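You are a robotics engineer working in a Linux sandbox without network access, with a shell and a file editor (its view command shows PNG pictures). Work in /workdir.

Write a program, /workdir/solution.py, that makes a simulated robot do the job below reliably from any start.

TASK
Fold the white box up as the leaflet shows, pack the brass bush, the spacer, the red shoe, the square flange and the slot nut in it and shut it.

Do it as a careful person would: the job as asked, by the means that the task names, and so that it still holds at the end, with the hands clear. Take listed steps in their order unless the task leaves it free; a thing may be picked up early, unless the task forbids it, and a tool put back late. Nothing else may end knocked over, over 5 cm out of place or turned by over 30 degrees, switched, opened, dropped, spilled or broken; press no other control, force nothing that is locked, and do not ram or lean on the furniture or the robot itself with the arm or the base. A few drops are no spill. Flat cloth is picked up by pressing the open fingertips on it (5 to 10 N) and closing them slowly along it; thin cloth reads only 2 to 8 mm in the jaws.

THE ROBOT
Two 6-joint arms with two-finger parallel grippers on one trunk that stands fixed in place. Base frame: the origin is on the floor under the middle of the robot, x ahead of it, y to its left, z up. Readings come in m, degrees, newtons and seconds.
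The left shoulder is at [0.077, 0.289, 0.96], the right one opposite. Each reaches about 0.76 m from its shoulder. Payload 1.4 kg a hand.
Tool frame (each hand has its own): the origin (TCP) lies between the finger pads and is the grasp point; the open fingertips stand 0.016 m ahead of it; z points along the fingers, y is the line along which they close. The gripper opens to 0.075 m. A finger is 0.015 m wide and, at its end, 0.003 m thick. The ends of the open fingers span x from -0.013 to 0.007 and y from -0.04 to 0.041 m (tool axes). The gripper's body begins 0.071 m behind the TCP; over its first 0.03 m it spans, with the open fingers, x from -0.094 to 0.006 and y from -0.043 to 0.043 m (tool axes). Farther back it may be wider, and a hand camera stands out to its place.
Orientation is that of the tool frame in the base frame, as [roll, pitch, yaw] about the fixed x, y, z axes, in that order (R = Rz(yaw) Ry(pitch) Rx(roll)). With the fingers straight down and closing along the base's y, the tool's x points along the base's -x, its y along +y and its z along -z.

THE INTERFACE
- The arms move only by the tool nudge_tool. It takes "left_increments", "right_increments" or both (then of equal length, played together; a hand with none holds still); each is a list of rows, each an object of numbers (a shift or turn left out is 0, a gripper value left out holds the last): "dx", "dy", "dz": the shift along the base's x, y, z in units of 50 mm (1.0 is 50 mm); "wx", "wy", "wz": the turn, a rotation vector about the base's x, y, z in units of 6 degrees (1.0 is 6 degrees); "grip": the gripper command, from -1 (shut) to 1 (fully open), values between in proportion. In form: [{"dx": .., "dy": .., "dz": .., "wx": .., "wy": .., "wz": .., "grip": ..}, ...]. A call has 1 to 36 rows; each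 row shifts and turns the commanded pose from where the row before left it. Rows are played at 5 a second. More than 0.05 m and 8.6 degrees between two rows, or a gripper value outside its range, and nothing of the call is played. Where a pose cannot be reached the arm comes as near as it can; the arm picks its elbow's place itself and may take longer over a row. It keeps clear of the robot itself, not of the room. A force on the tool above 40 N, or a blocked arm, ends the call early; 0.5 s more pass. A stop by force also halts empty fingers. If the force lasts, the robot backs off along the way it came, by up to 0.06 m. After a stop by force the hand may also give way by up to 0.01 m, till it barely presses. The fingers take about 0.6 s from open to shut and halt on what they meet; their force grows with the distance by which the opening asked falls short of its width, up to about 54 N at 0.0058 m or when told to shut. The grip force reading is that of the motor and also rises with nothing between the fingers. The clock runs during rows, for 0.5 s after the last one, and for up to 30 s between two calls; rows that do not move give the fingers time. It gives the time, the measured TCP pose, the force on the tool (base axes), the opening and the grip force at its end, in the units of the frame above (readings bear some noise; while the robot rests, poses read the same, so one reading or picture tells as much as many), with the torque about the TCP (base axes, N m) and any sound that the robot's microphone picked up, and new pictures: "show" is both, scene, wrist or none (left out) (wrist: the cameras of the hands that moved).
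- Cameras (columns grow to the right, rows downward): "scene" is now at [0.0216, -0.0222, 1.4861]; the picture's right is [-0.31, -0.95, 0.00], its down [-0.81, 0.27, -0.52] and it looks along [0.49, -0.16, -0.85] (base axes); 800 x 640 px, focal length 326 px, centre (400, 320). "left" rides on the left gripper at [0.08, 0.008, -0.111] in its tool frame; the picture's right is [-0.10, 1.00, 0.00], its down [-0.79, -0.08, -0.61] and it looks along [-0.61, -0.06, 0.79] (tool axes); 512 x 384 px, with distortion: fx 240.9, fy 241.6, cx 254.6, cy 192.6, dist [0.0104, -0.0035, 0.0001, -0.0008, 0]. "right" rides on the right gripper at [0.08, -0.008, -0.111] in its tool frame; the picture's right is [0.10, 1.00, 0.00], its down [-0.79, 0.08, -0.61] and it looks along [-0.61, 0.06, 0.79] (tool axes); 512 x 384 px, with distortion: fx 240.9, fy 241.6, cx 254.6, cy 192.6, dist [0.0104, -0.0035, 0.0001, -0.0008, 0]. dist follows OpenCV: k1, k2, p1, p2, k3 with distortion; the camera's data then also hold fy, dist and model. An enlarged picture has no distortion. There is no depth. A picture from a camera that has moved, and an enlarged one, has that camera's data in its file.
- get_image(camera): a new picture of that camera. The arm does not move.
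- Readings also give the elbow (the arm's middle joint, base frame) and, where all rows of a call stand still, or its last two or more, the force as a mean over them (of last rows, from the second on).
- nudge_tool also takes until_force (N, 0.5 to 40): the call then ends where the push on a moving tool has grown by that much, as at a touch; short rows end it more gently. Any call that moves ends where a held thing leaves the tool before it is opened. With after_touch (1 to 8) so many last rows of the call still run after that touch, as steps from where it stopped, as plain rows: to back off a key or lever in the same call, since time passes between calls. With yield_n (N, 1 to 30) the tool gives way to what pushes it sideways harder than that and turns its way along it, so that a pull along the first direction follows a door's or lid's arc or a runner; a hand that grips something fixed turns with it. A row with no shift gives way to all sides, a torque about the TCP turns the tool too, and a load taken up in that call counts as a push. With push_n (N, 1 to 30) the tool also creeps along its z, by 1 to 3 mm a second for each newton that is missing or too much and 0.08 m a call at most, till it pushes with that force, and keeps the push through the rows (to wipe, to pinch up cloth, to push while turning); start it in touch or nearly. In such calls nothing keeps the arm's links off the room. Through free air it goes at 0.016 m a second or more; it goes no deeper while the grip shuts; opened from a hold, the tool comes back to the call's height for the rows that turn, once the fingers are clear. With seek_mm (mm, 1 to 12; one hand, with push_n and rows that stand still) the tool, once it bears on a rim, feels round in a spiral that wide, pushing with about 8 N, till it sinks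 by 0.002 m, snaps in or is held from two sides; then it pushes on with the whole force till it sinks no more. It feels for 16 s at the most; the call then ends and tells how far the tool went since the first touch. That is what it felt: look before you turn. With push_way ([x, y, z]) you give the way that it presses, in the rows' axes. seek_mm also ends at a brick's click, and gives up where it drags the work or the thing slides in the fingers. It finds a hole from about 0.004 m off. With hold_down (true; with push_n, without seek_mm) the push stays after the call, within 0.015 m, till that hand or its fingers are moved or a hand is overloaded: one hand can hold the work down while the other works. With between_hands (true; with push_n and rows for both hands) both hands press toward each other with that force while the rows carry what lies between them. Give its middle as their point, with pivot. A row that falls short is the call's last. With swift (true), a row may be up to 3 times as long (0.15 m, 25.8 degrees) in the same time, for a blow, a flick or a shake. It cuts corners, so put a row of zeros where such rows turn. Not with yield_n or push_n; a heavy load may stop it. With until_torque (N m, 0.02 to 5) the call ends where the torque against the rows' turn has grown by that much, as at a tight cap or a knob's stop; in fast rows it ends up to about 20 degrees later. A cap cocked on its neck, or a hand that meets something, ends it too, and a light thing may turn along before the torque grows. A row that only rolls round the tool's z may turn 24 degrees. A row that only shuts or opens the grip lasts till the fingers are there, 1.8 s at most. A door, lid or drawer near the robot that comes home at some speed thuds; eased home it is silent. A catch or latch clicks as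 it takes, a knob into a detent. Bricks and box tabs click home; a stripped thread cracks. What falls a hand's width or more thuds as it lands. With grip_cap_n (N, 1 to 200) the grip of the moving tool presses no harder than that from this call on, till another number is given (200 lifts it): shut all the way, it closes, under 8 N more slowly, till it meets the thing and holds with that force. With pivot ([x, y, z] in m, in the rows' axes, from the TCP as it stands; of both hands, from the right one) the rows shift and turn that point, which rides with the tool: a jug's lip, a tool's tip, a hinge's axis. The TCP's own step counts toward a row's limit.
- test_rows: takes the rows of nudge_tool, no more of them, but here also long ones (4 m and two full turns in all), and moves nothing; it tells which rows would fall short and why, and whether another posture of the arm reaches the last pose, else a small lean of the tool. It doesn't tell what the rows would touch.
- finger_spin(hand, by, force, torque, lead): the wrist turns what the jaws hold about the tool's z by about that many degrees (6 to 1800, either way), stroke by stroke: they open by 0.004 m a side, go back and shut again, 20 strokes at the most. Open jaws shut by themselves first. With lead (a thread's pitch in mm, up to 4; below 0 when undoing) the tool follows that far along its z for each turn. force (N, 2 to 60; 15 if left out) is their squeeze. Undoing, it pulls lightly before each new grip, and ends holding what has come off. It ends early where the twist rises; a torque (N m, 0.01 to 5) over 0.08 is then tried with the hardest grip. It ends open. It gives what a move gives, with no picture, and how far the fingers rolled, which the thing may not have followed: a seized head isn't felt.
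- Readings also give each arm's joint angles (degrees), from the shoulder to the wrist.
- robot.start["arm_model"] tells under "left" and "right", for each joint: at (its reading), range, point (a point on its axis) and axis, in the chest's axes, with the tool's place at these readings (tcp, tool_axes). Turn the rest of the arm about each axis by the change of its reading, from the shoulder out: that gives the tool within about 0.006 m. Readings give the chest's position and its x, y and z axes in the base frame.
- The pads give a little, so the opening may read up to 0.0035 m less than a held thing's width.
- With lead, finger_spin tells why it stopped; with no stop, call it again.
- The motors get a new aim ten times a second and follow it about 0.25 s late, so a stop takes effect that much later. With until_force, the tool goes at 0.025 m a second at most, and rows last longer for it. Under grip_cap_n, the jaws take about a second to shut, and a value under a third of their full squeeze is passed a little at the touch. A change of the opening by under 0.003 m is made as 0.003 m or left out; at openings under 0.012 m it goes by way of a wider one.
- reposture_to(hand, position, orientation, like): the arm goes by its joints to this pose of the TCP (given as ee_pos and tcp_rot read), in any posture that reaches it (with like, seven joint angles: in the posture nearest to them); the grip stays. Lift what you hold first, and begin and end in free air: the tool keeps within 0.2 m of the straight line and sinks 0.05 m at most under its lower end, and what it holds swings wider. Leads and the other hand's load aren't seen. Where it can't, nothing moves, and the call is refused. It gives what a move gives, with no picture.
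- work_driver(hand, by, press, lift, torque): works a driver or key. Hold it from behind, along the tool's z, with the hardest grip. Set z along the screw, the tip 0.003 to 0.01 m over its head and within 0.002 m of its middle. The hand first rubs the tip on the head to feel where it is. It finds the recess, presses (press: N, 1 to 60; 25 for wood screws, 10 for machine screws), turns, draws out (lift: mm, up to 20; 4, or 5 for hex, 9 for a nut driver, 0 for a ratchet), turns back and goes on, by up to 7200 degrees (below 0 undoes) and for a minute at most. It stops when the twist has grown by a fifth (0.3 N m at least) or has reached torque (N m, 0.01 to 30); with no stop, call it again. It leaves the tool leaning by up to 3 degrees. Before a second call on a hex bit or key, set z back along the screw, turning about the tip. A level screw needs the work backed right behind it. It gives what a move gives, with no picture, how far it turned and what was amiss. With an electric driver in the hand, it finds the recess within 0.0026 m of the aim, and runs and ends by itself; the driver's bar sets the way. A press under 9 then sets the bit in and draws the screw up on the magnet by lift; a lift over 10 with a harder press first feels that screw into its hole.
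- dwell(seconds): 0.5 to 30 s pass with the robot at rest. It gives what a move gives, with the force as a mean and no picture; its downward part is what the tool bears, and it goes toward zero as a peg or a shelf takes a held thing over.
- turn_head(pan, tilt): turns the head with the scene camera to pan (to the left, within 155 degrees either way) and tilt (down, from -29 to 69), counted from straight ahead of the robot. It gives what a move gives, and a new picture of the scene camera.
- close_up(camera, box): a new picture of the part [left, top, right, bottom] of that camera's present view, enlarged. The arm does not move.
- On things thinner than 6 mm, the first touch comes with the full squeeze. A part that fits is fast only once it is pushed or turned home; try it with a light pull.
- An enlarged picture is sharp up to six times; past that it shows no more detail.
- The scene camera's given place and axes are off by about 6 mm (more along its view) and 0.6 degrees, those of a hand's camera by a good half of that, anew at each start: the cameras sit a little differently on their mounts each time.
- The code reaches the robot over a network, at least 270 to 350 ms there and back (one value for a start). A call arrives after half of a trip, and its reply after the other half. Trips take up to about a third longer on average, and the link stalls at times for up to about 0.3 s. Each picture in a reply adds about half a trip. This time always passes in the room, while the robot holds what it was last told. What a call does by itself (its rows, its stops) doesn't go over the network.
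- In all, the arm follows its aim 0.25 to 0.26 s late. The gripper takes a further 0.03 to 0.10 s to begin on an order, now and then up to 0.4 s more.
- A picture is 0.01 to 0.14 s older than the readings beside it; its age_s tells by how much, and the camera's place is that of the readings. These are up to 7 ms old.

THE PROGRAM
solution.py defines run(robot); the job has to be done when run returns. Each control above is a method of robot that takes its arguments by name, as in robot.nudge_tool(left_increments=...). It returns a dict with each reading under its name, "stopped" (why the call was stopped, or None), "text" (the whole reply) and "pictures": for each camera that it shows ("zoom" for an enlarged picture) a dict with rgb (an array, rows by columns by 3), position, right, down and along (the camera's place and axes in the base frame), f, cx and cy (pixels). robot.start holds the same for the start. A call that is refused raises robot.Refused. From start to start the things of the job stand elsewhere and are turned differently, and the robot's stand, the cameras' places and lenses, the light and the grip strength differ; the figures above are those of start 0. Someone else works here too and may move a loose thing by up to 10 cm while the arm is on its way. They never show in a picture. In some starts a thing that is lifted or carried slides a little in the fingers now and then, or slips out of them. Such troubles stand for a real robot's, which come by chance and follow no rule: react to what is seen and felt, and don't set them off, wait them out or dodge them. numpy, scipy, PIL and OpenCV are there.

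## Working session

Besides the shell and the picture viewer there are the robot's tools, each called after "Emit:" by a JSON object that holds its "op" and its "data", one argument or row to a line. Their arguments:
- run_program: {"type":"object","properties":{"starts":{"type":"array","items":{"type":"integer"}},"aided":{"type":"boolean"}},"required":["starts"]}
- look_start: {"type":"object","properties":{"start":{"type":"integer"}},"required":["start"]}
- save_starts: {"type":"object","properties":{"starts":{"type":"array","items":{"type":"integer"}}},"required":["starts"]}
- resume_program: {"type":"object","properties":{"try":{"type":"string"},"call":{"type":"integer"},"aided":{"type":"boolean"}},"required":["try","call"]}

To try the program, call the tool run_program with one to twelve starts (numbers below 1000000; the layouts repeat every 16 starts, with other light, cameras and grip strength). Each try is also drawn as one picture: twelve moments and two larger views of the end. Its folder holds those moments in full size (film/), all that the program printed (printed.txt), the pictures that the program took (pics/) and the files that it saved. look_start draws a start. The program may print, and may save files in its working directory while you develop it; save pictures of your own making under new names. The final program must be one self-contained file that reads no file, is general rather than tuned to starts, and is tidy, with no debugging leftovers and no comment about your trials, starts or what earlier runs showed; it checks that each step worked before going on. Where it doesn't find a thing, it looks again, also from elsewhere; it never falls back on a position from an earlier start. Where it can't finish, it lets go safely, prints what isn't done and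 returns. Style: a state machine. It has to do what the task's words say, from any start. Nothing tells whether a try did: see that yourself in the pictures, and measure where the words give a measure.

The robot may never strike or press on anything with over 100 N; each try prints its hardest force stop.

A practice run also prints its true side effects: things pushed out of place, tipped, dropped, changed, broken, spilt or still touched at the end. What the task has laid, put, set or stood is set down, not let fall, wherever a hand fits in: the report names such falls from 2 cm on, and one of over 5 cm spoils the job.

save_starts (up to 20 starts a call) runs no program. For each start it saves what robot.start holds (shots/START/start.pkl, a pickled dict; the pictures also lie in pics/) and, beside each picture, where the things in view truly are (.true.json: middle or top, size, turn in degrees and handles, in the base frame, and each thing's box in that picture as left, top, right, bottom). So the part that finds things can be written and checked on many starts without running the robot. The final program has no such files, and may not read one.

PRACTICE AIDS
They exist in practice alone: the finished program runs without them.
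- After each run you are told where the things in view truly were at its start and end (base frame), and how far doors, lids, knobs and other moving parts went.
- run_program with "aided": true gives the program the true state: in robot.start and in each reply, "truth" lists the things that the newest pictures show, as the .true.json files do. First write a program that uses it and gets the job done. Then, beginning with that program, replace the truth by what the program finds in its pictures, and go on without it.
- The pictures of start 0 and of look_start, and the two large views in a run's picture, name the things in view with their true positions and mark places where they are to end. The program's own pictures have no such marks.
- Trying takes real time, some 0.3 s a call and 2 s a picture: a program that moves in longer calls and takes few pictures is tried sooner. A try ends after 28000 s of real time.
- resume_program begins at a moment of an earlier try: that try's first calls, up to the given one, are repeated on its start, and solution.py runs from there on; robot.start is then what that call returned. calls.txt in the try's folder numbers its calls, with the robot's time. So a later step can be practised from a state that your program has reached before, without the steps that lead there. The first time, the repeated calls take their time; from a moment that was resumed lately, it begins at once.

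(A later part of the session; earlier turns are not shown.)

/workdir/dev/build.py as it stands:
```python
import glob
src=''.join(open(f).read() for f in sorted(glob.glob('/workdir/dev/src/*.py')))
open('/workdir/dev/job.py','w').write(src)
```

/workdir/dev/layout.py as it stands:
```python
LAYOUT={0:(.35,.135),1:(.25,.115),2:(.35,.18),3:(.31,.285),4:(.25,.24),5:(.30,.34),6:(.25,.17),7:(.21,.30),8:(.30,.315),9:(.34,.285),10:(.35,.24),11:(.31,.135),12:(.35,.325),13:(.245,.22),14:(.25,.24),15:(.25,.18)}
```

```bash
cd /workdir/dev; wc -l src/*; cat harness.py; cat src/a_base.py
```

```text
  279 src/a_base.py
  199 src/b_box.py
  220 src/c_vision.py
  177 src/d_cell.py
  126 src/d_eyes.py
  356 src/e_job.py
  336 src/f_job.py
 1693 total
"""Development harness: checkpoints, truth log, optional truth in place of vision."""
import sys,pickle,os,traceback,time
sys.path.insert(0,'/workdir/dev')
exec(open('/workdir/dev/build.py').read())
import job
from job import *
np.set_printoptions(precision=1,suppress=True,linewidth=200)
TRUE={'front wall':'front','wall top':'top','inner wall':'inner','back wall':'back','lid':'lid','left side':'far','right side':'near','left front ear':'far front ear','right front ear':'near front ear','left back ear':'far back ear','right back ear':'near back ear','left lid wing':'far wing','right lid wing':'near wing','lid flap':'tuck'}
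SHORT={'far front ear':'fF','near front ear':'nF','far back ear':'fB','near back ear':'nB','far wing':'fW','near wing':'nW'}
KNOWN={'time_s','stopped','text','pictures','truth','heard','chest position','chest axes','head pan, tilt'}
class Tap:
    def __init__(s,robot,n=0): s.r=robot; s.n=n; s.start=robot.start; s.Refused=robot.Refused; s.T={}; s.last=robot.start; s.shots=[]; s.calls=[]; s.sounds=''; s.note(robot.start)
    def note(s,r):
        s.now={x['name'].replace('white box ',''):x for x in r.get('truth') or []}; s.T.update(s.now)
    def __getattr__(s,k):
        def f(**a):
            r=getattr(s.r,k)(**a); s.n+=1; s.note(r); s.sounds+=str(r.get('heard') or '')+(' STOP:'+r['stopped'][11:70] if r.get('stopped') else '')
            if 'left_ee_pos' in r: s.last=r
            odd=[x for x in r if x not in KNOWN and not x.startswith(('left_','right_')) and 'allow' not in x and 'stops so' not in x and r[x]] 
            if odd: s.sounds+=' KEYS:'+str({x:str(r[x])[:200] for x in odd})
            s.calls.append((k,a,r['text']))
            return r
        return f
LOG=None
LAYOUT={}
exec(open('/workdir/dev/layout.py').read())
def log(*a): print(*a,file=LOG,flush=True)
class Dev(Job):
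    truthful=True; table=.74; lost=.095
    def angles(s,fresh=True):
        T=s.robot.now if fresh else s.robot.T
        return {TRUE.get(n,n):t['now'] for n,t in T.items() if 'now' in t}
    def true_box(s):
        T=s.robot.T; b=T['white box']; yaw=wrap(b['yaw']-180); now=s.robot.now
        P=[(PANELS[TRUE[n]].hinge[:2]*([1,1]),np.array(now[n]['pivot'][:2])) for n in('front wall','back wall','left side','right side') if n in now]
        if len(P)>1:
            a=np.array([p for p,_ in P]); c=np.array([p for _,p in P])*1000; a0=a-a.mean(0); c0=c-c.mean(0)
            y=np.degrees(np.arctan2((a0[:,0]*c0[:,1]-a0[:,1]*c0[:,0]).sum(),(a0*c0).sum())); yaw=yaw+np.clip(y-yaw,-.5,.5)*.7
        return Box(*b['centre'][:2],yaw,.74,{**dict.fromkeys(PANELS,0.),**s.angles(False)})
    def brief(s):
        T=s.robot.now; o=''
        if 'white box' in T and s.box: b=T['white box']; d=s.box.local(np.array(b['centre'])).round().astype(int); y=wrap(b['yaw']-180-s.box.yaw); o=(f"box{d} {y:.0f}" if abs(d).max()>1 or abs(y)>1 else '')+(f" tilt{b['tilt']}" if b['tilt'] else '')
        A=s.angles(); old=s.__dict__.setdefault('seen',{})
        o+=' '+' '.join(f'{SHORT.get(n,n)}={v:.0f}' for n,v in A.items() if abs(v-old.get(n,0))>.7)
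        old.update({n:v for n,v in A.items() if abs(v-old.get(n,0))>.7})
        return o
    def play(s,commands,**k):
        f=sys._getframe(1)
        if f.f_code.co_name=='move': f=f.f_back
        name=f.f_code.co_name; n=s.fine.get(name,999)
        def show(arm):
            p=arm.pose(); J=arm.chain(arm.q)[3]; fl=J@(arm.FLEX*arm.torques()); p=Way(p.p-fl[:3],exp_rot(-fl[3:])@p.R); b=s.box or Box(0,0,0,.74); snd=s.robot.sounds; s.robot.sounds=''
            tips=sorted([b.local(p.p+p.R@fingertip(p.R,y*arm.gap/2)/1000).round().astype(int) for y in((-1,1) if arm.gap>8 else (0,))],key=lambda t:t[2])
            log(s.robot.n,f'{name}:{f.f_lineno}',arm.name[0],*tips,f"g{arm.gap:.1f}"+(f"/{s.robot.last[arm.name+'_grip_force']:.0f}" if 0.5<arm.gap<74 else ''),'F',(arm.effort()@b.R).round().astype(int),f"ft{np.linalg.norm(s.robot.last[arm.name+'_ft_force']):.0f}",s.brief(),snd,f'APART {s.apart():.0f}'*int(s.apart()<20))
        for i in range(0,len(commands),n):
            try: super().play(commands[i:i+n],**k)
            finally:
                if not(name in('travel','rise') and s.quiet):
                    if s.film and s.box and name in s.film: s.peek()
                    [show(a) for a in commands[0] if f.f_code.co_name!='play']
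            if any(np.linalg.norm(a.read[0]-a.command[0])>s.lost for a in commands[0]): raise RuntimeError('lost command')
    def anchor(s,arm):
        lag=lambda:np.r_[1000*(arm.read[0]-arm.command[0]),np.degrees(log_rot(arm.read[1]@arm.command[1].T))]
        a=lag(); t=s.robot.last['time_s']; super().anchor(arm); log(s.robot.n,'anchor',arm.name,a,lag(),round(s.robot.last['time_s']-t,1))
    def apart(s):
        H=s.hulls(); axes=np.vstack([np.eye(3),s.left.pose().R.T,s.right.pose().R.T]).T
        return 1000*min(np.maximum((a@axes).min(0)-(b@axes).max(0),(b@axes).min(0)-(a@axes).max(0)).max() for a in H[:5] for b in H[9:14])
    def peek(s,r=.17):
        s.scene_view(s.box.place(vec(*s.focus)),r)
    def keep(s,kind,v):
        s.robot.shots.append(dict(n=s.robot.n,kind=kind,cam=v.camera,hidden=np.packbits(v.hidden),T=dict(s.robot.T),now=list(s.robot.now),box=s.box and (s.box.origin,s.box.yaw,dict(s.box.angles))))
    def diff(s,flap=None):
        A=s.angles(); B=dict(s.box.angles)
        if 'top' in A and 'inner' in A: A['top']+=A.pop('inner'); B['top']+=B['inner']
        return ' '.join(f'{SHORT.get(n,n)}~{B[n]:.0f}/{A[n]:.0f}' for n in A if abs(A[n]-B[n])>5 and (flap is None or n==flap))
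    def scene_view(s,*a):
        v=super().scene_view(*a); s.keep('scene',v); return v
    def hand_view(s,arm):
        v=super().hand_view(arm); s.keep(arm.name,v); return v
    def locate(s,*a):
        try: super().locate(*a)
        finally: log(s.robot.n,'locate',s.box.origin[:2]*1000,round(s.box.yaw,1),SHARES,s.brief(),'|',s.diff()); SHARES.clear()
    def locate_by(s,arm,flap=None):
        try: super().locate_by(arm,flap)
        finally: log(s.robot.n,'by',arm.name[0],s.box.origin[:2]*1000,round(s.box.yaw,1),SHARES,s.brief(),'|',s.diff(flap or '')); SHARES.clear()
    def true_part(s,name):
        t=s.robot.T.get(name); return Spot(vec(*t['centre'][:2],t['foot_top_z'][0]),t['yaw']) if t else Spot(vec(0,0,0),0)
    def find_parts(s):
        try: super().find_parts()
        finally:
            o=' '.join(f"{n.split()[-1]}{1000*(p.p-s.true_part(n).p)[:2]}" for n,p in s.parts.items() if np.linalg.norm(p.p-s.true_part(n).p)>.015)
            o+=''.join(f" TILT {n} {s.robot.T[n]['tilt']}" for n in PARTS if s.robot.T.get(n,{}).get('tilt'))
            if o or len(SCORES)>8: log(s.robot.n,'parts',SCORES,o)
            SCORES.clear()
    def find_part(s,name,arm):
        try: p=super().find_part(name,arm); log(s.robot.n,name,SCORES,1000*(p.p-s.parts[name].p),round(wrap(p.yaw-s.parts[name].yaw,90))); return p
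        finally: SCORES.clear()
    def posture(s,arm,options,needs):
        o=super().posture(arm,options,needs); m=arm.margin(needs(o))
        if m<10: log('   posture',sys._getframe(1).f_code.co_name,[i for i,x in enumerate(options) if x is o],round(m))
        return o
    def route(s,name,targets,fits):
        t=time.time(); r=super().route(name,targets,fits); log('route',name,r and (r[0].name,r[1],r[2],round(r[3]),round(r[5])),round(time.time()-t,1)); return r
SHARES,SCORES=[],[]
def spy(name,store):
    f=getattr(View,name)
    def g(*a,**k): r=f(*a,**k); store.append(round(float(r[1]),2)); return r
    setattr(View,name,g)
spy('track',SHARES); spy('seek',SCORES)
def run(robot,resume=None,stop=None,film=(),focus=(0,30,20),truthful=True,quiet=True,goal=(.44,-.12,2),cls=None,edge=.35,fine={},probe=(),most=999,state=None,setbacks=2):
    global LOG
    LOG=open('log.txt','w'); saves={}; cls=cls or Dev; count=0; visits=Counter()
    if resume:
        saves=pickle.load(open(f'/workdir/runs/{resume[0]}/saves.pkl','rb')); saves={k:v for k,v in saves.items() if k<=resume[1]}
        name,blob=saves[resume[1]]; j=cls.__new__(cls); j.__dict__.update(pickle.loads(blob)); T=j.robot; j.robot=Tap(robot,resume[1]); j.robot.T={**T,**j.robot.T}
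    else:
        j=cls(Tap(robot)); name='survey'
    [a.__dict__.setdefault('lessons',a.__dict__.get('views')) for a in j.arms]; j.__dict__.setdefault('table',.74); [a.__dict__.setdefault('vigour',1.) for a in j.arms]
    name=state or name; j.__dict__.setdefault('clicks',0); [j.__dict__.setdefault(k,v) for k,v in dict(unsettled=set(),carried=None,pressed=False,latched=False,measured=False).items()]; [a.__dict__.setdefault('adrift',True) for a in j.arms]; j.fine=fine; j.probe=probe; j.film,j.focus,j.truthful,j.quiet=film,focus,truthful,quiet
    try:
        while name:
            saves[j.robot.n]=(name,pickle.dumps({**{k:v for k,v in j.__dict__.items() if not callable(v)},'robot':j.robot.T})); log('==',name,j.robot.n,j.robot.last.get('time_s')); count+=1
            if count>most: break
            visits[name]+=1
            if visits[name]>PATIENCE.get(name,8): name='give_up'
            if name==stop: break
            try: nxt=getattr(j,name)(); name=nxt and nxt.__name__
            except Setback as e:
                log('SETBACK',e); print('SETBACK',name,str(e)[:90]); setbacks-=1; name=setbacks>=0 and 'recover'
    except Exception: log(traceback.format_exc()); print('EXCEPTION')
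    finally:
        if j.box: j.peek(); log('end',j.angles())
        pickle.dump(saves,open('saves.pkl','wb')); pickle.dump(j.robot.shots,open('shots.pkl','wb')); pickle.dump(j.robot.calls,open('calls.pkl','wb'))
"""Folds the white mailer box, packs five parts in it and shuts it.

The box frame has its origin on the table under the middle of the floor, Y toward the front wall and
Z up. Places in it are given in millimetres, places in the base frame in metres, angles in degrees.
"""
import contextlib
import copy
import functools
import itertools
import re
from collections import Counter, namedtuple

import cv2
import numpy as np
from scipy.ndimage import map_coordinates
from scipy.spatial import ConvexHull
from scipy.spatial.transform import Rotation

X, Y, Z = np.eye(3)


class Setback(Exception):
    """A step did not work; it may be tried again."""


class Slip(Setback):
    """The jaws have lost their hold."""


# ---------------------------------------------------------------------------------------- geometry

def vec(*values):
    return np.array(values, float)


def unit(v):
    return v / (np.linalg.norm(v, axis=-1, keepdims=True) + 1e-12)


def dot(a, b):
    return (a * b).sum(-1, keepdims=True)


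def sin(degrees):
    return np.sin(np.radians(degrees))


def cos(degrees):
    return np.cos(np.radians(degrees))


def wrap(degrees, period=360):
    return (degrees + period / 2) % period - period / 2


def skew(v):
    return np.array([[0, -v[2], v[1]], [v[2], 0, -v[0]], [-v[1], v[0], 0]])


def exp_rot(v):
    return cv2.Rodrigues(np.array(v, float))[0]


def log_rot(R):
    return Rotation.from_matrix(R).as_rotvec()


def turn(axis, degrees):
    return exp_rot(axis * np.radians(degrees))


def tilt(toward, degrees):
    """The turn that swings hanging fingers toward a level direction."""
    return turn(np.cross(toward, Z), degrees)


def hanging(x_axis):
    """Tool orientation with the fingers straight down."""
    return np.c_[x_axis, np.cross(-Z, x_axis), -Z]


def ahead(lean):
    """Tool orientation with the jaws along Y and the fingers leaning toward X."""
    return tilt(X, lean) @ hanging(-X)


def corners(xs, ys, zs):
    return np.array([(x, y, z) for x in xs for y in ys for z in zs], float)


# -------------------------------------------------------------------------------------------- arms

OPEN = 75

# A tool pose in the base frame, the opening in mm (None keeps it) and the wrench that the tool exerts.
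Way = namedtuple("Way", "p R gap load", defaults=(None, np.zeros(6)))


def between(start, goal, share):
    return Way(start.p + share * (goal.p - start.p), exp_rot(share * log_rot(goal.R @ start.R.T)) @ start.R,
               goal.gap, start.load + share * (goal.load - start.load))


def fingertip(R, y=0.0):
    """The lowest point of a finger's end (tool axes, mm) at the place y along the jaws."""
    return vec(np.clip(-40 * R[2, 0], -6, 6), y, 16)


def hand_hulls(gap):
    """Convex pieces of a hand (tool axes, mm): two fingers, rail, motor and camera."""
    sections = ((16, -6, 6.5, 0, 3), (-35, -53, 7, 1, 17), (-54, -95, 7.5, 2, 24), (-72, -95, 7.5, 2, 27))
    fingers = [np.vstack([corners((x0, x1), (side * (gap / 2 + y0), side * (gap / 2 + y1)), (z,))
                          for z, x0, x1, y0, y1 in sections]) for side in (1, -1)]
    return fingers + [corners((-95, 8), (-43, 43), (-92, -65)), corners((-74, -14), (-30, 30), (-190, -92)),
                      corners((-14, 95), (-20, 20), (-132, -100))]


def clearance(way, points):
    """About how many millimetres the hand stays away from points."""
    local = np.c_[1000 * (points - way.p) @ way.R, np.ones(len(points))]
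    return min((local @ ConvexHull(hull).equations.T).max(1).min() for hull in hand_hulls(way.gap))


class Arm:
    """Kinematics of one arm, a fitted model of how it differs from its readings, and its command."""

    JOINTS = [0, 1, 3, 4, 5, 6]
    STIFFNESS = vec(320, 360, 320, 16, 14, 10)
    FLEX = vec(1, 1, 1, 12, 12, 12) / 1000
    SEED = vec(20, 20, 100, 50, 90, 0)
    BULK = np.vstack(hand_hulls(0)[2:]) / 1000

    def __init__(self, name, start):
        model, chest = start["arm_model"][name], vec(*start["chest position"])
        self.name = name
        self.zero, self.range, self.points, axes = (
            np.array(model[key], float)[self.JOINTS] for key in ("at", "range", "point", "axis"))
        self.points += chest
        self.axes = axes / np.linalg.norm(axes, axis=1)[:, None]
        self.tcp = model["tcp"] + chest
        self.tool = Rotation.from_matrix(np.transpose(model["tool_axes"])).as_matrix()
        self.errors = np.zeros(24)
        self.lessons = []
        self.trim = np.zeros(3)
        self.vigour, self.adrift = 1.0, False
        self.update(start)
        self.yield_command()

    def update(self, reply):
        self.q = vec(*reply[self.name + "_joint angles"])[self.JOINTS]
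        self.gap = 1000 * reply[self.name + "_finger_gap"]
        self.read = (vec(*reply[self.name + "_ee_pos"]),
                     Rotation.from_euler("xyz", reply[self.name + "_tcp_rot"], degrees=True).as_matrix())

    def yield_command(self):
        """Takes the present pose as the commanded one, as the robot does after a stop."""
        self.command, self.aim = self.read, self.pose()

    def pose(self):
        error = self.error(self.q)
        return Way(self.read[0] + error[3:], exp_rot(error[:3]) @ self.read[1])

    def chain(self, q):
        R, t, points, axes = np.eye(3), np.zeros(3), [], []
        for point, axis, angle in zip(self.points, self.axes, np.radians(q - self.zero)):
            points.append(R @ point + t)
            axes.append(R @ axis)
            step = exp_rot(axes[-1] * angle)
            R, t = step @ R, step @ (t - points[-1]) + points[-1]
        p, points, axes = R @ self.tcp + t, np.array(points), np.array(axes)
        return p, R @ self.tool, points, np.vstack([np.cross(axes, p - points).T, axes.T])

    def solve(self, p, R, q=SEED):
        """Joint angles for a pose as read, and whether they reach it."""
        weight = vec(1, 1, 1, 0.2, 0.2, 0.2)
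        for _ in range(60):
            now_p, now_R, _, J = self.chain(q)
            miss = weight * np.r_[p - now_p, log_rot(R @ now_R.T)]
            if np.linalg.norm(miss) < 1e-4:
                break
            J = J * weight[:, None]
            step = np.degrees(J.T @ np.linalg.solve(J @ J.T + 1e-4 * np.eye(6), miss))
            q, before = np.clip(q + step * min(1, 20 / np.abs(step).max()), *self.range.T), q
            if np.abs(q - before).max() < 1e-2:
                break
        return q, np.linalg.norm(miss) < 1e-3

    def basis(self, q):
        """Turn and shift of the hand per unit of joint offset, sag, shoulder error and camera mount."""
        p, R, points, J = self.chain(q)
        masses = ((1, 1.3, points[1:3].mean(0)), (2, 1.0, points[2:4].mean(0)), (3, 0.45, points[4]),
                  (4, 0.4, points[5]), (5, 0.7, p + R @ vec(-0.04, 0, -0.09)))
        gravity = [sum(-9.8 * mass * (at - points[j]) @ np.cross(Z, J[3:, j]) for link, mass, at in masses
                       if link >= j) for j in range(6)]
        J, one, none = np.roll(J, 3, 0), np.eye(3), np.zeros((3, 3))
        return np.hstack([J * 0.03, J * gravity * [0, 0.001, 0.001, 0.008, 0.008, 0.008],
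                          np.vstack([one, -skew(p - self.points[0])]) * 0.012, np.vstack([none, one]) * 0.01,
                          np.vstack([R, skew(R @ vec(0.08, 0, -0.111)) @ R]) * 0.006, np.vstack([none, R]) * 0.005])

    def error(self, q):
        return self.basis(q)[:, :18] @ self.errors[:18]

    def learn(self, rows, misses):
        """Refits the error model with more measurements, each scaled by its uncertainty."""
        self.lessons.append((rows, rows @ self.errors + misses))
        A, b = (np.concatenate(part) for part in zip(*self.lessons))
        self.errors = np.linalg.solve(A.T @ A + np.eye(len(self.errors)), A.T @ b)

    def finger(self, y=0.0):
        """Where a fingertip is, with the links bent by their load."""
        hand = self.pose()
        lever, flex = hand.R @ fingertip(hand.R, y) / 1000, self.chain(self.q)[3] @ (self.FLEX * self.torques())
        return hand.p + lever - flex[:3] - np.cross(flex[3:], lever)

    def feel(self, height, y=0.0):
        """Learns from a fingertip that is pressed on something of known height."""
        tip = self.finger(y)
        row = np.r_[np.cross(tip - self.read[0], Z), Z] @ self.basis(self.q) * (np.arange(24) < 18)
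        if abs(height - tip[2]) < 0.008:
            self.learn(row[None] / 0.001, vec(height - tip[2]) / 0.001)

    def order(self, way, q=SEED):
        """The pose to command so that the tool truly stands at a way and exerts its load, the joints, their room."""
        for _ in range(2):
            error = self.error(q)
            p, R = way.p - error[3:], exp_rot(-error[:3]) @ way.R
            q, reached = self.solve(p, R, q)
        now_p, now_R, _, J = self.chain(q)
        wound = q + np.degrees(self.vigour * J.T @ way.load * (1 / self.STIFFNESS + self.FLEX))
        wound_p, wound_R = self.chain(wound)[:2]
        room = min(np.min([q, wound] - self.range[:, 0]), np.min(self.range[:, 1] - [q, wound]), q[2] - 20)
        bulk = wound_p + self.BULK @ wound_R.T
        off_trunk = 1000 * np.maximum(bulk[:, 0] - 0.16, np.abs(bulk[:, 1]) - 0.24).min()
        room = max(min(room, off_trunk - 6), 0) if reached and off_trunk > 0 else -1.0
        return (p + self.trim + wound_p - now_p, wound_R @ now_R.T @ R), q, room

    def give(self, way, push):
        """The millimetres by which the arm yields to a downward push of a fingertip that does not slide."""
        J = self.chain(self.order(way)[1])[3][:3]
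        return 1000 * self.vigour * push / np.linalg.inv(J * (1 / self.STIFFNESS + self.FLEX) @ J.T)[2, 2]

    def margin(self, ways):
        """The least room in degrees that the joints have at these ways; below zero if out of reach."""
        least, q = 90.0, self.SEED
        for way in ways:
            _, q, room = self.order(way, q)
            least = min(least, room)
            if least < 0:
                break
        return least

    def way_at(self, q, gap=None):
        (p, R), error = self.chain(q)[:2], self.error(q)
        return Way(p + error[3:], exp_rot(error[:3]) @ R, gap)

    def above(self, way, height):
        """An unloaded way some millimetres over this one; drawn toward the shoulder or leaning where joints run out."""
        inward = unit((self.points[0] - way.p) * (1, 1, 0))
        for share in (0, 0.15, 0.3):
            option = Way(way.p + (Z + share * inward) * height / 1000, way.R, way.gap)
            if self.margin([option]) > 3:
                return option
        q = self.order(way)[1]
        for _ in range(6):
            miss = way.p + Z * height / 1000 - self.way_at(q).p
            q[:3] += np.degrees(np.linalg.lstsq(self.chain(q)[3][:3, :3], miss, rcond=0.05)[0])
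            q = np.clip(q, np.maximum(self.range[:, 0] + 4, vec(-180, -180, 24, -180, -180, -180)), self.range[:, 1] - 4)
        return self.way_at(q, way.gap)

    def torques(self):
        """What the joints exert, from how far they lag behind their command."""
        p, R = self.chain(self.q)[:2]
        wound = self.solve(self.command[0] - self.trim + p - self.read[0], self.command[1] @ self.read[1].T @ R, self.q)[0]
        return self.STIFFNESS * np.radians(wound - self.q)

    def effort(self):
        """The force that the tool exerts."""
        J, weight = self.chain(self.q)[3], 1 / vec(0.8, 1.0, 0.8, 0.15, 0.12, 0.1)
        return np.linalg.lstsq(J[:3].T * weight[:, None], self.torques() * weight, rcond=None)[0]
```

```bash
cd /workdir/dev; cat src/e_job.py
```

```text
# ------------------------------------------------------------------------------------------ skills

class Hands(Eyes):
    """What the hands can do to the box and the parts."""

    def __init__(self, robot):
        super().__init__(robot)
        self.carried = self.goal = None
        self.measured = self.latched = self.pressed = False
        self.unsettled = set()  # parts that were lifted and not set down by hand

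    def off_place(self, slack):
        x, y, _ = self.box.origin - self.goal.origin
        return max(-x / 0.008, x / 0.015, abs(y) / 0.015, abs(self.box.yaw - self.goal.yaw) / 4) > slack

    def posture(self, arm, options, needs):
        """The first of the options for which the arm easily reaches all ways that needs(option) gives."""
        margins = []
        for option in options:
            margins.append(arm.margin(needs(option)))
            if margins[-1] > 12:
                return option
        if max(margins) < 0:
            raise Setback(f"the {arm.name} arm cannot reach the box")
        return options[int(np.argmax(margins))]

    def inward(self, arm, lean):
        """Jaws across the box, fingers leaning from the arm's own end of the box toward its middle."""
        own = Y if arm is self.left else -Y
        return tilt(-own, lean) @ hanging(own)

    def approach(self, arm, way, flap=None):
        """Travels to a way over the box and looks at the box from there."""
        self.travel(arm, way, rest=2, grip_cap_n=200)
        self.locate_by(arm, flap)

    def calibrate(self, arm, spots):
        """Learns the arm's errors from hand camera pictures of the blank, taken at (x, y, z, orientation)."""
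        for *point, R in spots:
            way = self.box.way(vec(*point), R, fingertip(R), gap=OPEN)
            if arm.margin([way]) > 3:
                self.travel(arm, way, rest=2)
                self.check_hand(arm)
        self.park(arm)

    def touch(self, arm, way, heights, y=0.0):
        """Lowers a fingertip through heights and on to the card, till the arm bears on it; learns the height there."""
        step = arm.give(way(CARD), 7)
        depths = 1.6 * step - 1.5 + np.clip(step, 1.2, 3) * np.arange(6)
        ways = [way(height) for height in (*heights, *np.arange(heights[-1] - 4, CARD - depths[0], -4))]
        for depth in depths:
            self.move(arm, [*ways, way(CARD - depth)], rest=1)
            ways = []
            if arm.effort()[2] < -10 * arm.vigour:
                return arm.feel(self.table + CARD / 1000, y)
        raise Setback(f"the {arm.name} hand does not find the card")

    def hold(self, arm, x, y, push=18):
        """Pins the card to the table with the shut fingers."""
        def way(R, height, push=0):
            return self.box.way(vec(x, y, height), R, fingertip(R), -push * Z, 0)

        options = [tilt(X, ahead) @ self.inward(arm, lean) for lean in (43, 35) for ahead in (0, 12, 24)]
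        R = self.posture(arm, options, lambda R: [way(R, 0), way(R, 90)])
        self.approach(arm, way(R, 90))
        deep = CARD - max(arm.give(way(R, CARD), 9), 4)
        self.move(arm, [way(R, height) for height in (15, *np.arange(8, deep, -4), deep, deep)] + [way(R, CARD - 1, push)])
        if push > 10:
            arm.feel(self.table + CARD / 1000)

    def clamp(self):
        """Holds the box by pinching the front wall with the left hand, one finger standing on the floor."""
        def way(R, height, gap, push=0):
            return self.box.way(vec(0, 78, height), R, fingertip(R), -push * Z, gap)

        arm = self.left
        R = self.posture(arm, [ahead(lean) for lean in (18, 26, 34)], lambda R: [way(R, 0, 0), way(R, 90, 0)])
        self.approach(arm, way(R, 90, 36))
        self.move(arm, [way(R, 35, 36), way(R, 30, 24), way(R, 8, 24), way(R, 6, 0)], rest=4, grip_cap_n=10)
        if not 6 < arm.gap < 14:
            raise Setback("the front wall is not in the jaws")
        self.move(arm, [way(R, 5, 0, 3), way(R, 5, 0, 15)])

    def unclamp(self):
        arm = self.left
        self.move(arm, [Way(arm.aim.p + 0.002 * Z, arm.aim.R, gap) for gap in (0, 0, 24)], rest=3)
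        self.move(arm, [Way(arm.aim.p + self.box.R @ step / 1000, arm.aim.R) for step in (vec(0, 2, 56), vec(0, 110, 85))],
                  grip_cap_n=200)

    def drag(self, pivot, shift, spin):
        """Draws the blank along with the right fingertips: by a shift, and by a turn about one of its points."""
        def way(R, share, height=CARD - 0.3, push=0, pull=0):
            box, soon = (self.box.moved(pivot, part * shift, part * spin) for part in (share, share + 0.01))
            spot = vec(0, -240 if spin else -100, height)
            force = pull * unit(soon.place(spot) - box.place(spot)) @ box.R - push * Z
            return box.way(spot, R, fingertip(R), force, 0)

        arm = self.right
        options = [turn(Z, heading) @ ahead(lean) for lean in (0, 14, 28) for heading in (0, 25, -25)]
        R = self.posture(arm, options, lambda R: [way(R, share, height) for share in (0, 1) for height in (0, 70)])
        self.travel(arm, way(R, 0, 70))
        self.touch(arm, functools.partial(way, R, 0), (15, 8))
        self.move(arm, [way(R, 0, push=15)] + [way(R, share, push=15, pull=8) for share in np.linspace(0, 1, 9)],
                  step=10, rest=2)
        self.move(arm, [way(R, 1, push=15)], rest=1)
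        self.box = self.box.moved(pivot, shift, spin)
        self.rise(arm, 70)

    def rocking(self, flap, R, behind, rock, gap, push=17, height=CARD - 0.3, jaws=None, brace=0):
        """The way at which one finger stands behind a crease and the hand is rocked so that the other is lifted."""
        rocked, foot = tilt(flap.out, rock) @ R, flap.hinge * (1, 1, 0) - behind * flap.out + height * Z
        tip = fingertip(rocked, -np.sign(R[:, 1] @ flap.out) * gap / 2)
        return self.box.way(foot, rocked, tip, -push * Z - brace * flap.out, jaws)

    def curl(self, arm, flap, R, angle):
        """Bends a flap farther with one hand, by one stroke.

        One finger stands on the card behind the crease and the other is drawn against the flap. The hand
        rocks on the standing finger, which lifts the flap by its edge. A flap that is steep enough slides
        on the finger, and the closing jaws take it over.
        """
        length = flap.length
        outer, overhangs = np.sign(R[:, 1] @ flap.out), self.box.place(flap.hinge + length * flap.out)[0] < self.edge - 0.005
        rock = min(angle - 55, 12) if angle > 55 else -6 if overhangs else -4
        behind = min(OPEN * cos(rock) - 6 - length * cos(angle), flap.room)
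        way = functools.partial(self.rocking, flap, R, behind)
        most = min(40, 30 + 2 * angle, np.degrees(np.arcsin(min((length - 14) / behind, 1))))
        most = next((rock for rock in np.arange(most, 14, -3) if arm.margin([way(rock, 60), way(rock, 30)]) > 2), 14)
        self.touch(arm, lambda height: way(rock, OPEN, 0, height, OPEN), (length * sin(angle) + 25, 14, 8), -outer * OPEN / 2)
        self.move(arm, [way(rock, OPEN)], rest=1)
        foot, free = (self.box.local(arm.finger(side * OPEN / 2)) for side in (-outer, outer))
        rock, behind = max(rock, np.degrees((free - foot)[2] / OPEN)) + 0.5, (flap.hinge - foot) @ flap.out
        push = 17 + np.clip(arm.give(way(rock, OPEN), 10) - 5, 0, 4)
        way = functools.partial(self.rocking, flap, R, behind, brace=flap.brace, push=push)
        contact, least = length * sin(angle - rock) - behind * sin(rock), max(behind - length + 12, 16)
        touch = min(behind * cos(rock) + length * cos(angle - rock), OPEN)
        with contextlib.suppress(Slip):
            self.move(arm, [way(rock, touch)] * 3 + [way(rock, touch, jaws=touch - (7 if angle < 45 else 3))], rest=3,
                      grip_cap_n=11 if angle < 15 or angle > 35 and flap.brace > 1 else 8)
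            span = arm.gap - length * cos(angle - rock) if angle < 45 else behind
            rocks = np.linspace(rock, most, 8)[1:]
            lifts = np.minimum((contact + span * sin(rocks)) / length, 1)
            gaps = np.maximum(span * cos(rocks) + length * np.sqrt(1 - lifts ** 2), least)
            stroke = list(zip(rocks, gaps))
            if lifts[-1] > 0.85:
                stroke += [(most, gap) for gap in np.linspace(gaps[-1], least, 5)[1:]]
            stroke = stroke[:1] + [(rock, gap) for rock, gap in stroke[1:] if flap.press
                                   or gap > span * cos(rock) + length * cos(flap.peak - rock)]
            rock, gap = stroke[-1]
            self.move(arm, [way(*step, jaws=step[1] - 6) for step in stroke], rest=1, holding=True)
            if flap.press and not flap.brace > 1 and behind > 2 - length * cos(flap.peak) and arm.gap < least + 6:
                point = flap.hinge + (length - 12) * (cos(flap.peak) * flap.out + sin(flap.peak) * Z) + CARD / 2 * Z
                self.move(arm, [self.box.way(point, R, fingertip(R, outer * gap / 2), -flap.press * Z)], rest=2, swing=5)
                self.move(arm, [way(rock, gap, push=10, brace=0)], swing=5)
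        way = functools.partial(way, brace=0)
        self.move(arm, [way(rock, opening, push=8, jaws=opening) for opening in np.arange(OPEN, arm.gap - 1, -12)[::-1]]
                  + [way(rock, OPEN, push=0, jaws=OPEN), way(rock / 2, OPEN, push=0, height=length + 10)], grip_cap_n=200)

    def sweep(self, arm, flap, R, first):
        """Takes a flap whose edge is up over to its peak with one finger: first by its edge, then by its back.

        The front wall is heaved up on the way, which puts the greater load on the lower of the top strip's creases.
        """
        out, length = flap.out, flap.length
        under, start = np.clip(length * sin(first) - 4, 3, 14), max(first - 10, 0)

        def way(angle, push=0, clear=0, height=0):
            heave = flap.heave * np.interp(angle, (5, 50, 100, 125, 150), (0, 0.5, 1, 0.75, 0.45))
            hinge, hand = flap.hinge + WALL * ((cos(heave) - 1) * out + sin(heave) * Z), tilt(out, heave / 2 - 8) @ R
            along, behind = cos(angle) * out + sin(angle) * Z, sin(angle) * out - cos(angle) * Z
            point = hinge + length * along - under * Z if angle < 90 else (
                hinge + (length - np.interp(angle, (100, 150), (13, 7))) * along)
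            against = out if angle < 90 else behind
            point = np.maximum(point + CARD / 2 * behind + clear * against, (-np.inf, -np.inf, -1.5)) + height * Z
            return self.box.way(point, hand, fingertip(hand, np.sign(R[:, 1] @ out) * OPEN / 2), -push * against, OPEN)

        self.move(arm, [way(start, 0, 6 + first / 8, height) for height in (35, 9, 1.5, 0)])
        self.move(arm, [way(angle, 6 if 35 < angle < 75 else 5) for angle in (start, *np.arange(start, flap.peak, 10))],
                  step=15, rest=1)
        self.move(arm, [way(flap.peak, flap.press)], rest=2)
        self.move(arm, [way(angle, 0, 4) for angle in np.linspace(flap.peak - 10, set_after(flap.peak) - 15, 6)])
        self.rise(arm, 50)

    def bend(self, arm, name, stroke, options, done):
        """Works on a flap, stroke by stroke, until done() holds. The hand's view cannot call off the first stroke."""
        def way(R, rock, height):
            return self.box.way(flap.hinge + height * Z, tilt(flap.out, rock) @ R, fingertip(R), gap=OPEN)

        flap = FLAPS[name]
        R = self.posture(arm, options, lambda R: [way(R, -8, 0), way(R, 26, 15)])
        due = not done()
        for _ in range(9):
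            self.approach(arm, arm.above(way(R, 0, 0), 75), name)
            if self.off_place(3):
                raise Setback("the box has left its place")
            if done() and not due:
                return R
            stroke(arm, flap, R, self.box.slope(name))
            due = False
        raise Setback(f"the {name} does not stay bent")

    def is_set(self, name, slack=0):
        """Whether a flap keeps the angle that it needs; of a side, the ears must have given way as well."""
        ears = [abs(self.box.angles[f"{name} {end} ear"]) for end in ("front", "back") if name in SIDES]
        return self.box.slope(name) > FLAPS[name].enough - slack and (not ears or max(ears) > 27 - slack)

    def fold_ear(self, arm, side, end, peak):
        """Takes an ear round, first with the outer finger, then with the inner one, and pinches it against its side."""
        name, lean = f"{side} {end} ear", self.box.angles[side]
        outward, hinge, flat = PANELS[side].out, PANELS[name].hinge, PANELS[name].out
        root = hinge + 16 * (cos(lean) * outward + sin(lean) * Z)
        inward = cos(lean) * Z - sin(lean) * outward

        def way(R, angle, finger, clear=0, height=0, radius=37):
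            along, behind = cos(angle) * flat + sin(angle) * inward, sin(angle) * flat - cos(angle) * inward
            point, gap = root + radius * along + (clear + 3 + 4 * sin(angle)) * behind, 50 if finger > 0 else 70
            point[2] = root[2] + height
            return self.box.way(point, R, fingertip(R, finger * np.sign(R[:, 1] @ outward) * gap / 2), gap=gap)

        def pinch(R, gap):
            return self.box.way(root - 34 * flat - max(gap - 6, 0) / 2 * outward, R, fingertip(R), gap=gap)

        def upright(R, height, away=0):
            point = height * Z + (85 + away) * outward + 45 * flat
            return self.box.way(point, R, fingertip(R, np.sign(R[:, 1] @ outward) * 35), gap=70)

        first = self.box.angles[name]
        options = [tilt(-outward, tip) @ self.inward(arm, lean) for tip in (6, 0, -6) for lean in (40, 30, 45)]
        R = self.posture(arm, options, lambda R: [way(R, first, 1, 18, 65), way(R, first, 1, 18), pinch(R, 0),
                                                  way(R, 15, -1, radius=70), way(R, 140, -1), way(R, 90, -1, 10, 65)])
        self.approach(arm, way(R, first, 1, 18, 65))
        self.move(arm, [way(R, first, 1, 18)] * 2 + [way(R, angle, 1) for angle in np.linspace(first, 105, 9)]
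                  + [way(R, 70, 1), way(R, 20, 1, radius=70)], step=15)
        self.move(arm, [way(R, 15, -1, radius=70)] + [way(R, angle, -1) for angle in range(35, 141, 15)], step=15)
        self.move(arm, [pinch(R, CARD + 40 * np.tan(np.radians(180 - peak)))], rest=4)
        self.move(arm, [way(R, angle, -1) for angle in (140, 130, 115, 95, 75)])
        self.rise(arm, 55)
        self.move(arm, [upright(R, 71, 25), upright(R, 36, 25), upright(R, 36), upright(R, 36), upright(R, 36, 25)])
        self.rise(arm, 45)
        self.expect(**{name: set_after(peak)})

    def on_lid(self, R, swing, reach, gap=0, push=0, away=0, backing=0):
        """The way at which the right hand's front finger pushes the lid, which has swung up this far with the back."""
        along, behind, back = turn(-X, swing) @ -Y, turn(-X, swing) @ -Z, min(swing, 90)
        edge = PANELS["back"].hinge + WALL * (sin(back) * Z - cos(back) * Y) + LID * along + 2 * behind
        point = edge - (LID - reach) * turn(-X, max(swing, 73)) @ -Y - away * Y
        point[2] = max(point[2], 8)
        way = self.box.way(point, R, fingertip(R, gap / 2 + 2), -push * behind, gap)
        return way._replace(load=way.load + self.box.way(point, R, fingertip(R, -gap / 2), backing * Y).load)

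    def route(self, name, targets, fits):
        """An arm and a grip that can take a part to the first possible of the targets, or None.

        A target is a place and the headings that the hand may have there; fits(spot) tells where the part may stand.
        """
        part, spot, edges = PARTS[name], self.parts[name], self.box.edges()
        others = np.vstack([self.box.place(edges[edges[:, 2] > 8]), vec(self.edge, self.line, self.table) + NEIGHBOURS,
                            *(crown(other, at) for other, at in self.parts.items() if other != name)])

        def best(arm, place, headings, lean, gap, room):
            ways = {heading: grip(place, heading, lean, min(gap, OPEN)) for heading in headings}
            scores = {heading: min(clearance(way, others) - room, 8) for heading, way in ways.items()}
            scores = {heading: min(score, arm.margin([ways[heading], arm.above(ways[heading], 70)]) - 3)
                      for heading, score in scores.items() if score > 0}
            return max((heading for heading in scores if scores[heading] > 0), key=scores.get, default=None)

        @functools.cache
        def taking(arm, lean, across):
            ray = spot.p - arm.points[0]
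            radial = np.degrees(np.arctan2(ray[1], ray[0]))
            headings = radial + vec(0, 25, -25, 50, -50, 75, -75) if part.round else (
                radial + wrap(spot.yaw + across - radial, 180) + vec(0, 180, -180))
            return best(arm, spot.p, headings, lean, part.span(across) + 22, 2)

        for (place, headings), lean, across, arm in itertools.product(
                targets, (21, 28, 35, 41, 47), (0,) if part.round else (0, 90), self.arms):
            heading = taking(arm, lean, across)
            if heading is not None:
                fitting = [final for final in headings if fits(Spot(place, final - across))]
                final = best(arm, place, fitting, lean, part.span(across) + 8, -1)
                if final is not None:
                    return arm, lean, across, heading, place, final
        return None

    def transfer(self, name, targets, fits=lambda spot: True):
        """Moves a part to one of the targets; false if none can be reached."""
        route = self.route(name, targets, fits)
        if not route:
            return False
        arm, lean, across, heading, place, final = route
        part, before = PARTS[name], self.parts[name]
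        wide = min(part.span(across) + 22, OPEN)
        self.travel(arm, arm.above(grip(before.p, heading, lean, wide), 70), rest=2, grip_cap_n=200)
        for height in (28, 0):
            spot = self.find_part(name, arm)
            taking = grip(spot.p, heading + (0 if part.round else wrap(spot.yaw - before.yaw, 90)), lean, wide)
            self.move(arm, [arm.above(taking, height + 25), arm.above(taking, height)], step=15, rest=2)
        self.move(arm, [taking._replace(gap=0)], rest=4)
        if arm.gap < 10:
            raise Setback(f"the {name} is not in the jaws")
        self.carried = arm, taking._replace(gap=None)
        self.unsettled.add(name)
        self.move(arm, [arm.above(self.carried[1], 64)], holding=True)
        laying = grip(place, final, lean, None)
        self.travel(arm, arm.above(laying, 64), holding=True)
        self.set_down(arm, laying)
        self.parts[name] = Spot(place, final - across)
        self.unsettled.remove(name)
        return True

    def set_down(self, arm, way):
        self.move(arm, [arm.above(way, 30), arm.above(way, -1)], step=15, rest=2, holding=True)
        self.carried = None
        self.move(arm, [arm.aim._replace(gap=arm.gap + 10)], rest=3)
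        self.rise(arm, 70)

    def let_go(self):
        """Puts back a part that is still in the jaws, opens the hands and lifts them clear."""
        if self.carried:
            (arm, way), self.carried = self.carried, None
            if arm.gap > 10:
                self.rise(arm, max(1000 * (way.p - arm.aim.p)[2] + 64, 5))
                self.travel(arm, arm.above(way, 64))
                self.set_down(arm, way)
        for arm in self.arms:
            height = 1000 * (arm.aim.p[2] - self.table)
            if height < 150:
                self.move(arm, [arm.aim._replace(gap=arm.gap + 30 * (arm.gap > 1), load=np.zeros(6))], rest=2, grip_cap_n=200)
                self.rise(arm, max(120 - height, 40))

    def packed(self, name, spot=None, slack=0):
        """Whether a part lies in the box and leaves room for the wings and the tuck."""
        return np.all(np.abs(self.box.local(crown(name, spot or self.parts[name]))[:, :2] + (0, 7)) < vec(75, 70) + slack)

    def lay_in(self, name, reach):
        """Moves a part to the nearest free place within reach (mm) of its own in the box; false if it cannot be done."""
        def fits(spot):
            own = crown(name, spot) @ CIRCLE.T
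            return self.packed(name, spot, -4) and all((own.min(0) - other).max() > 0.003 for other in others)

        part, box = PARTS[name], self.box
        others = [(crown(other, spot) @ CIRCLE.T).max(0) for other, spot in self.parts.items() if other != name]
        shifts = sorted(grid((-96, 97), (-96, 97), CARD, 4 if reach < 20 else 8), key=np.linalg.norm)
        places = (box.place((*part.slot, 0) + shift) for shift in shifts if np.linalg.norm(shift) < reach)
        free = (place for place in places if fits(Spot(place, box.yaw)) or fits(Spot(place, box.yaw + 90)))
        headings = box.yaw + (vec(0, 12, -12) if part.round else vec(0)) + vec(0, 90, -90)[:, None] * (reach > 20)
        return self.transfer(name, [(place, np.unique(headings)) for place in itertools.islice(free, 30)], fits)

    def set_aside(self, name, places):
        """Moves a part to the first of the places that has room for it; false if it cannot be done."""
        free = [place for place in places if all(
            np.linalg.norm((place - spot.p)[:2]) > 0.006 + (PARTS[name].length + PARTS[other].length) / 1900
            for other, spot in self.parts.items() if other != name)]
        return self.transfer(name, [(place, (0, -20, 20, -40)) for place in free])
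```

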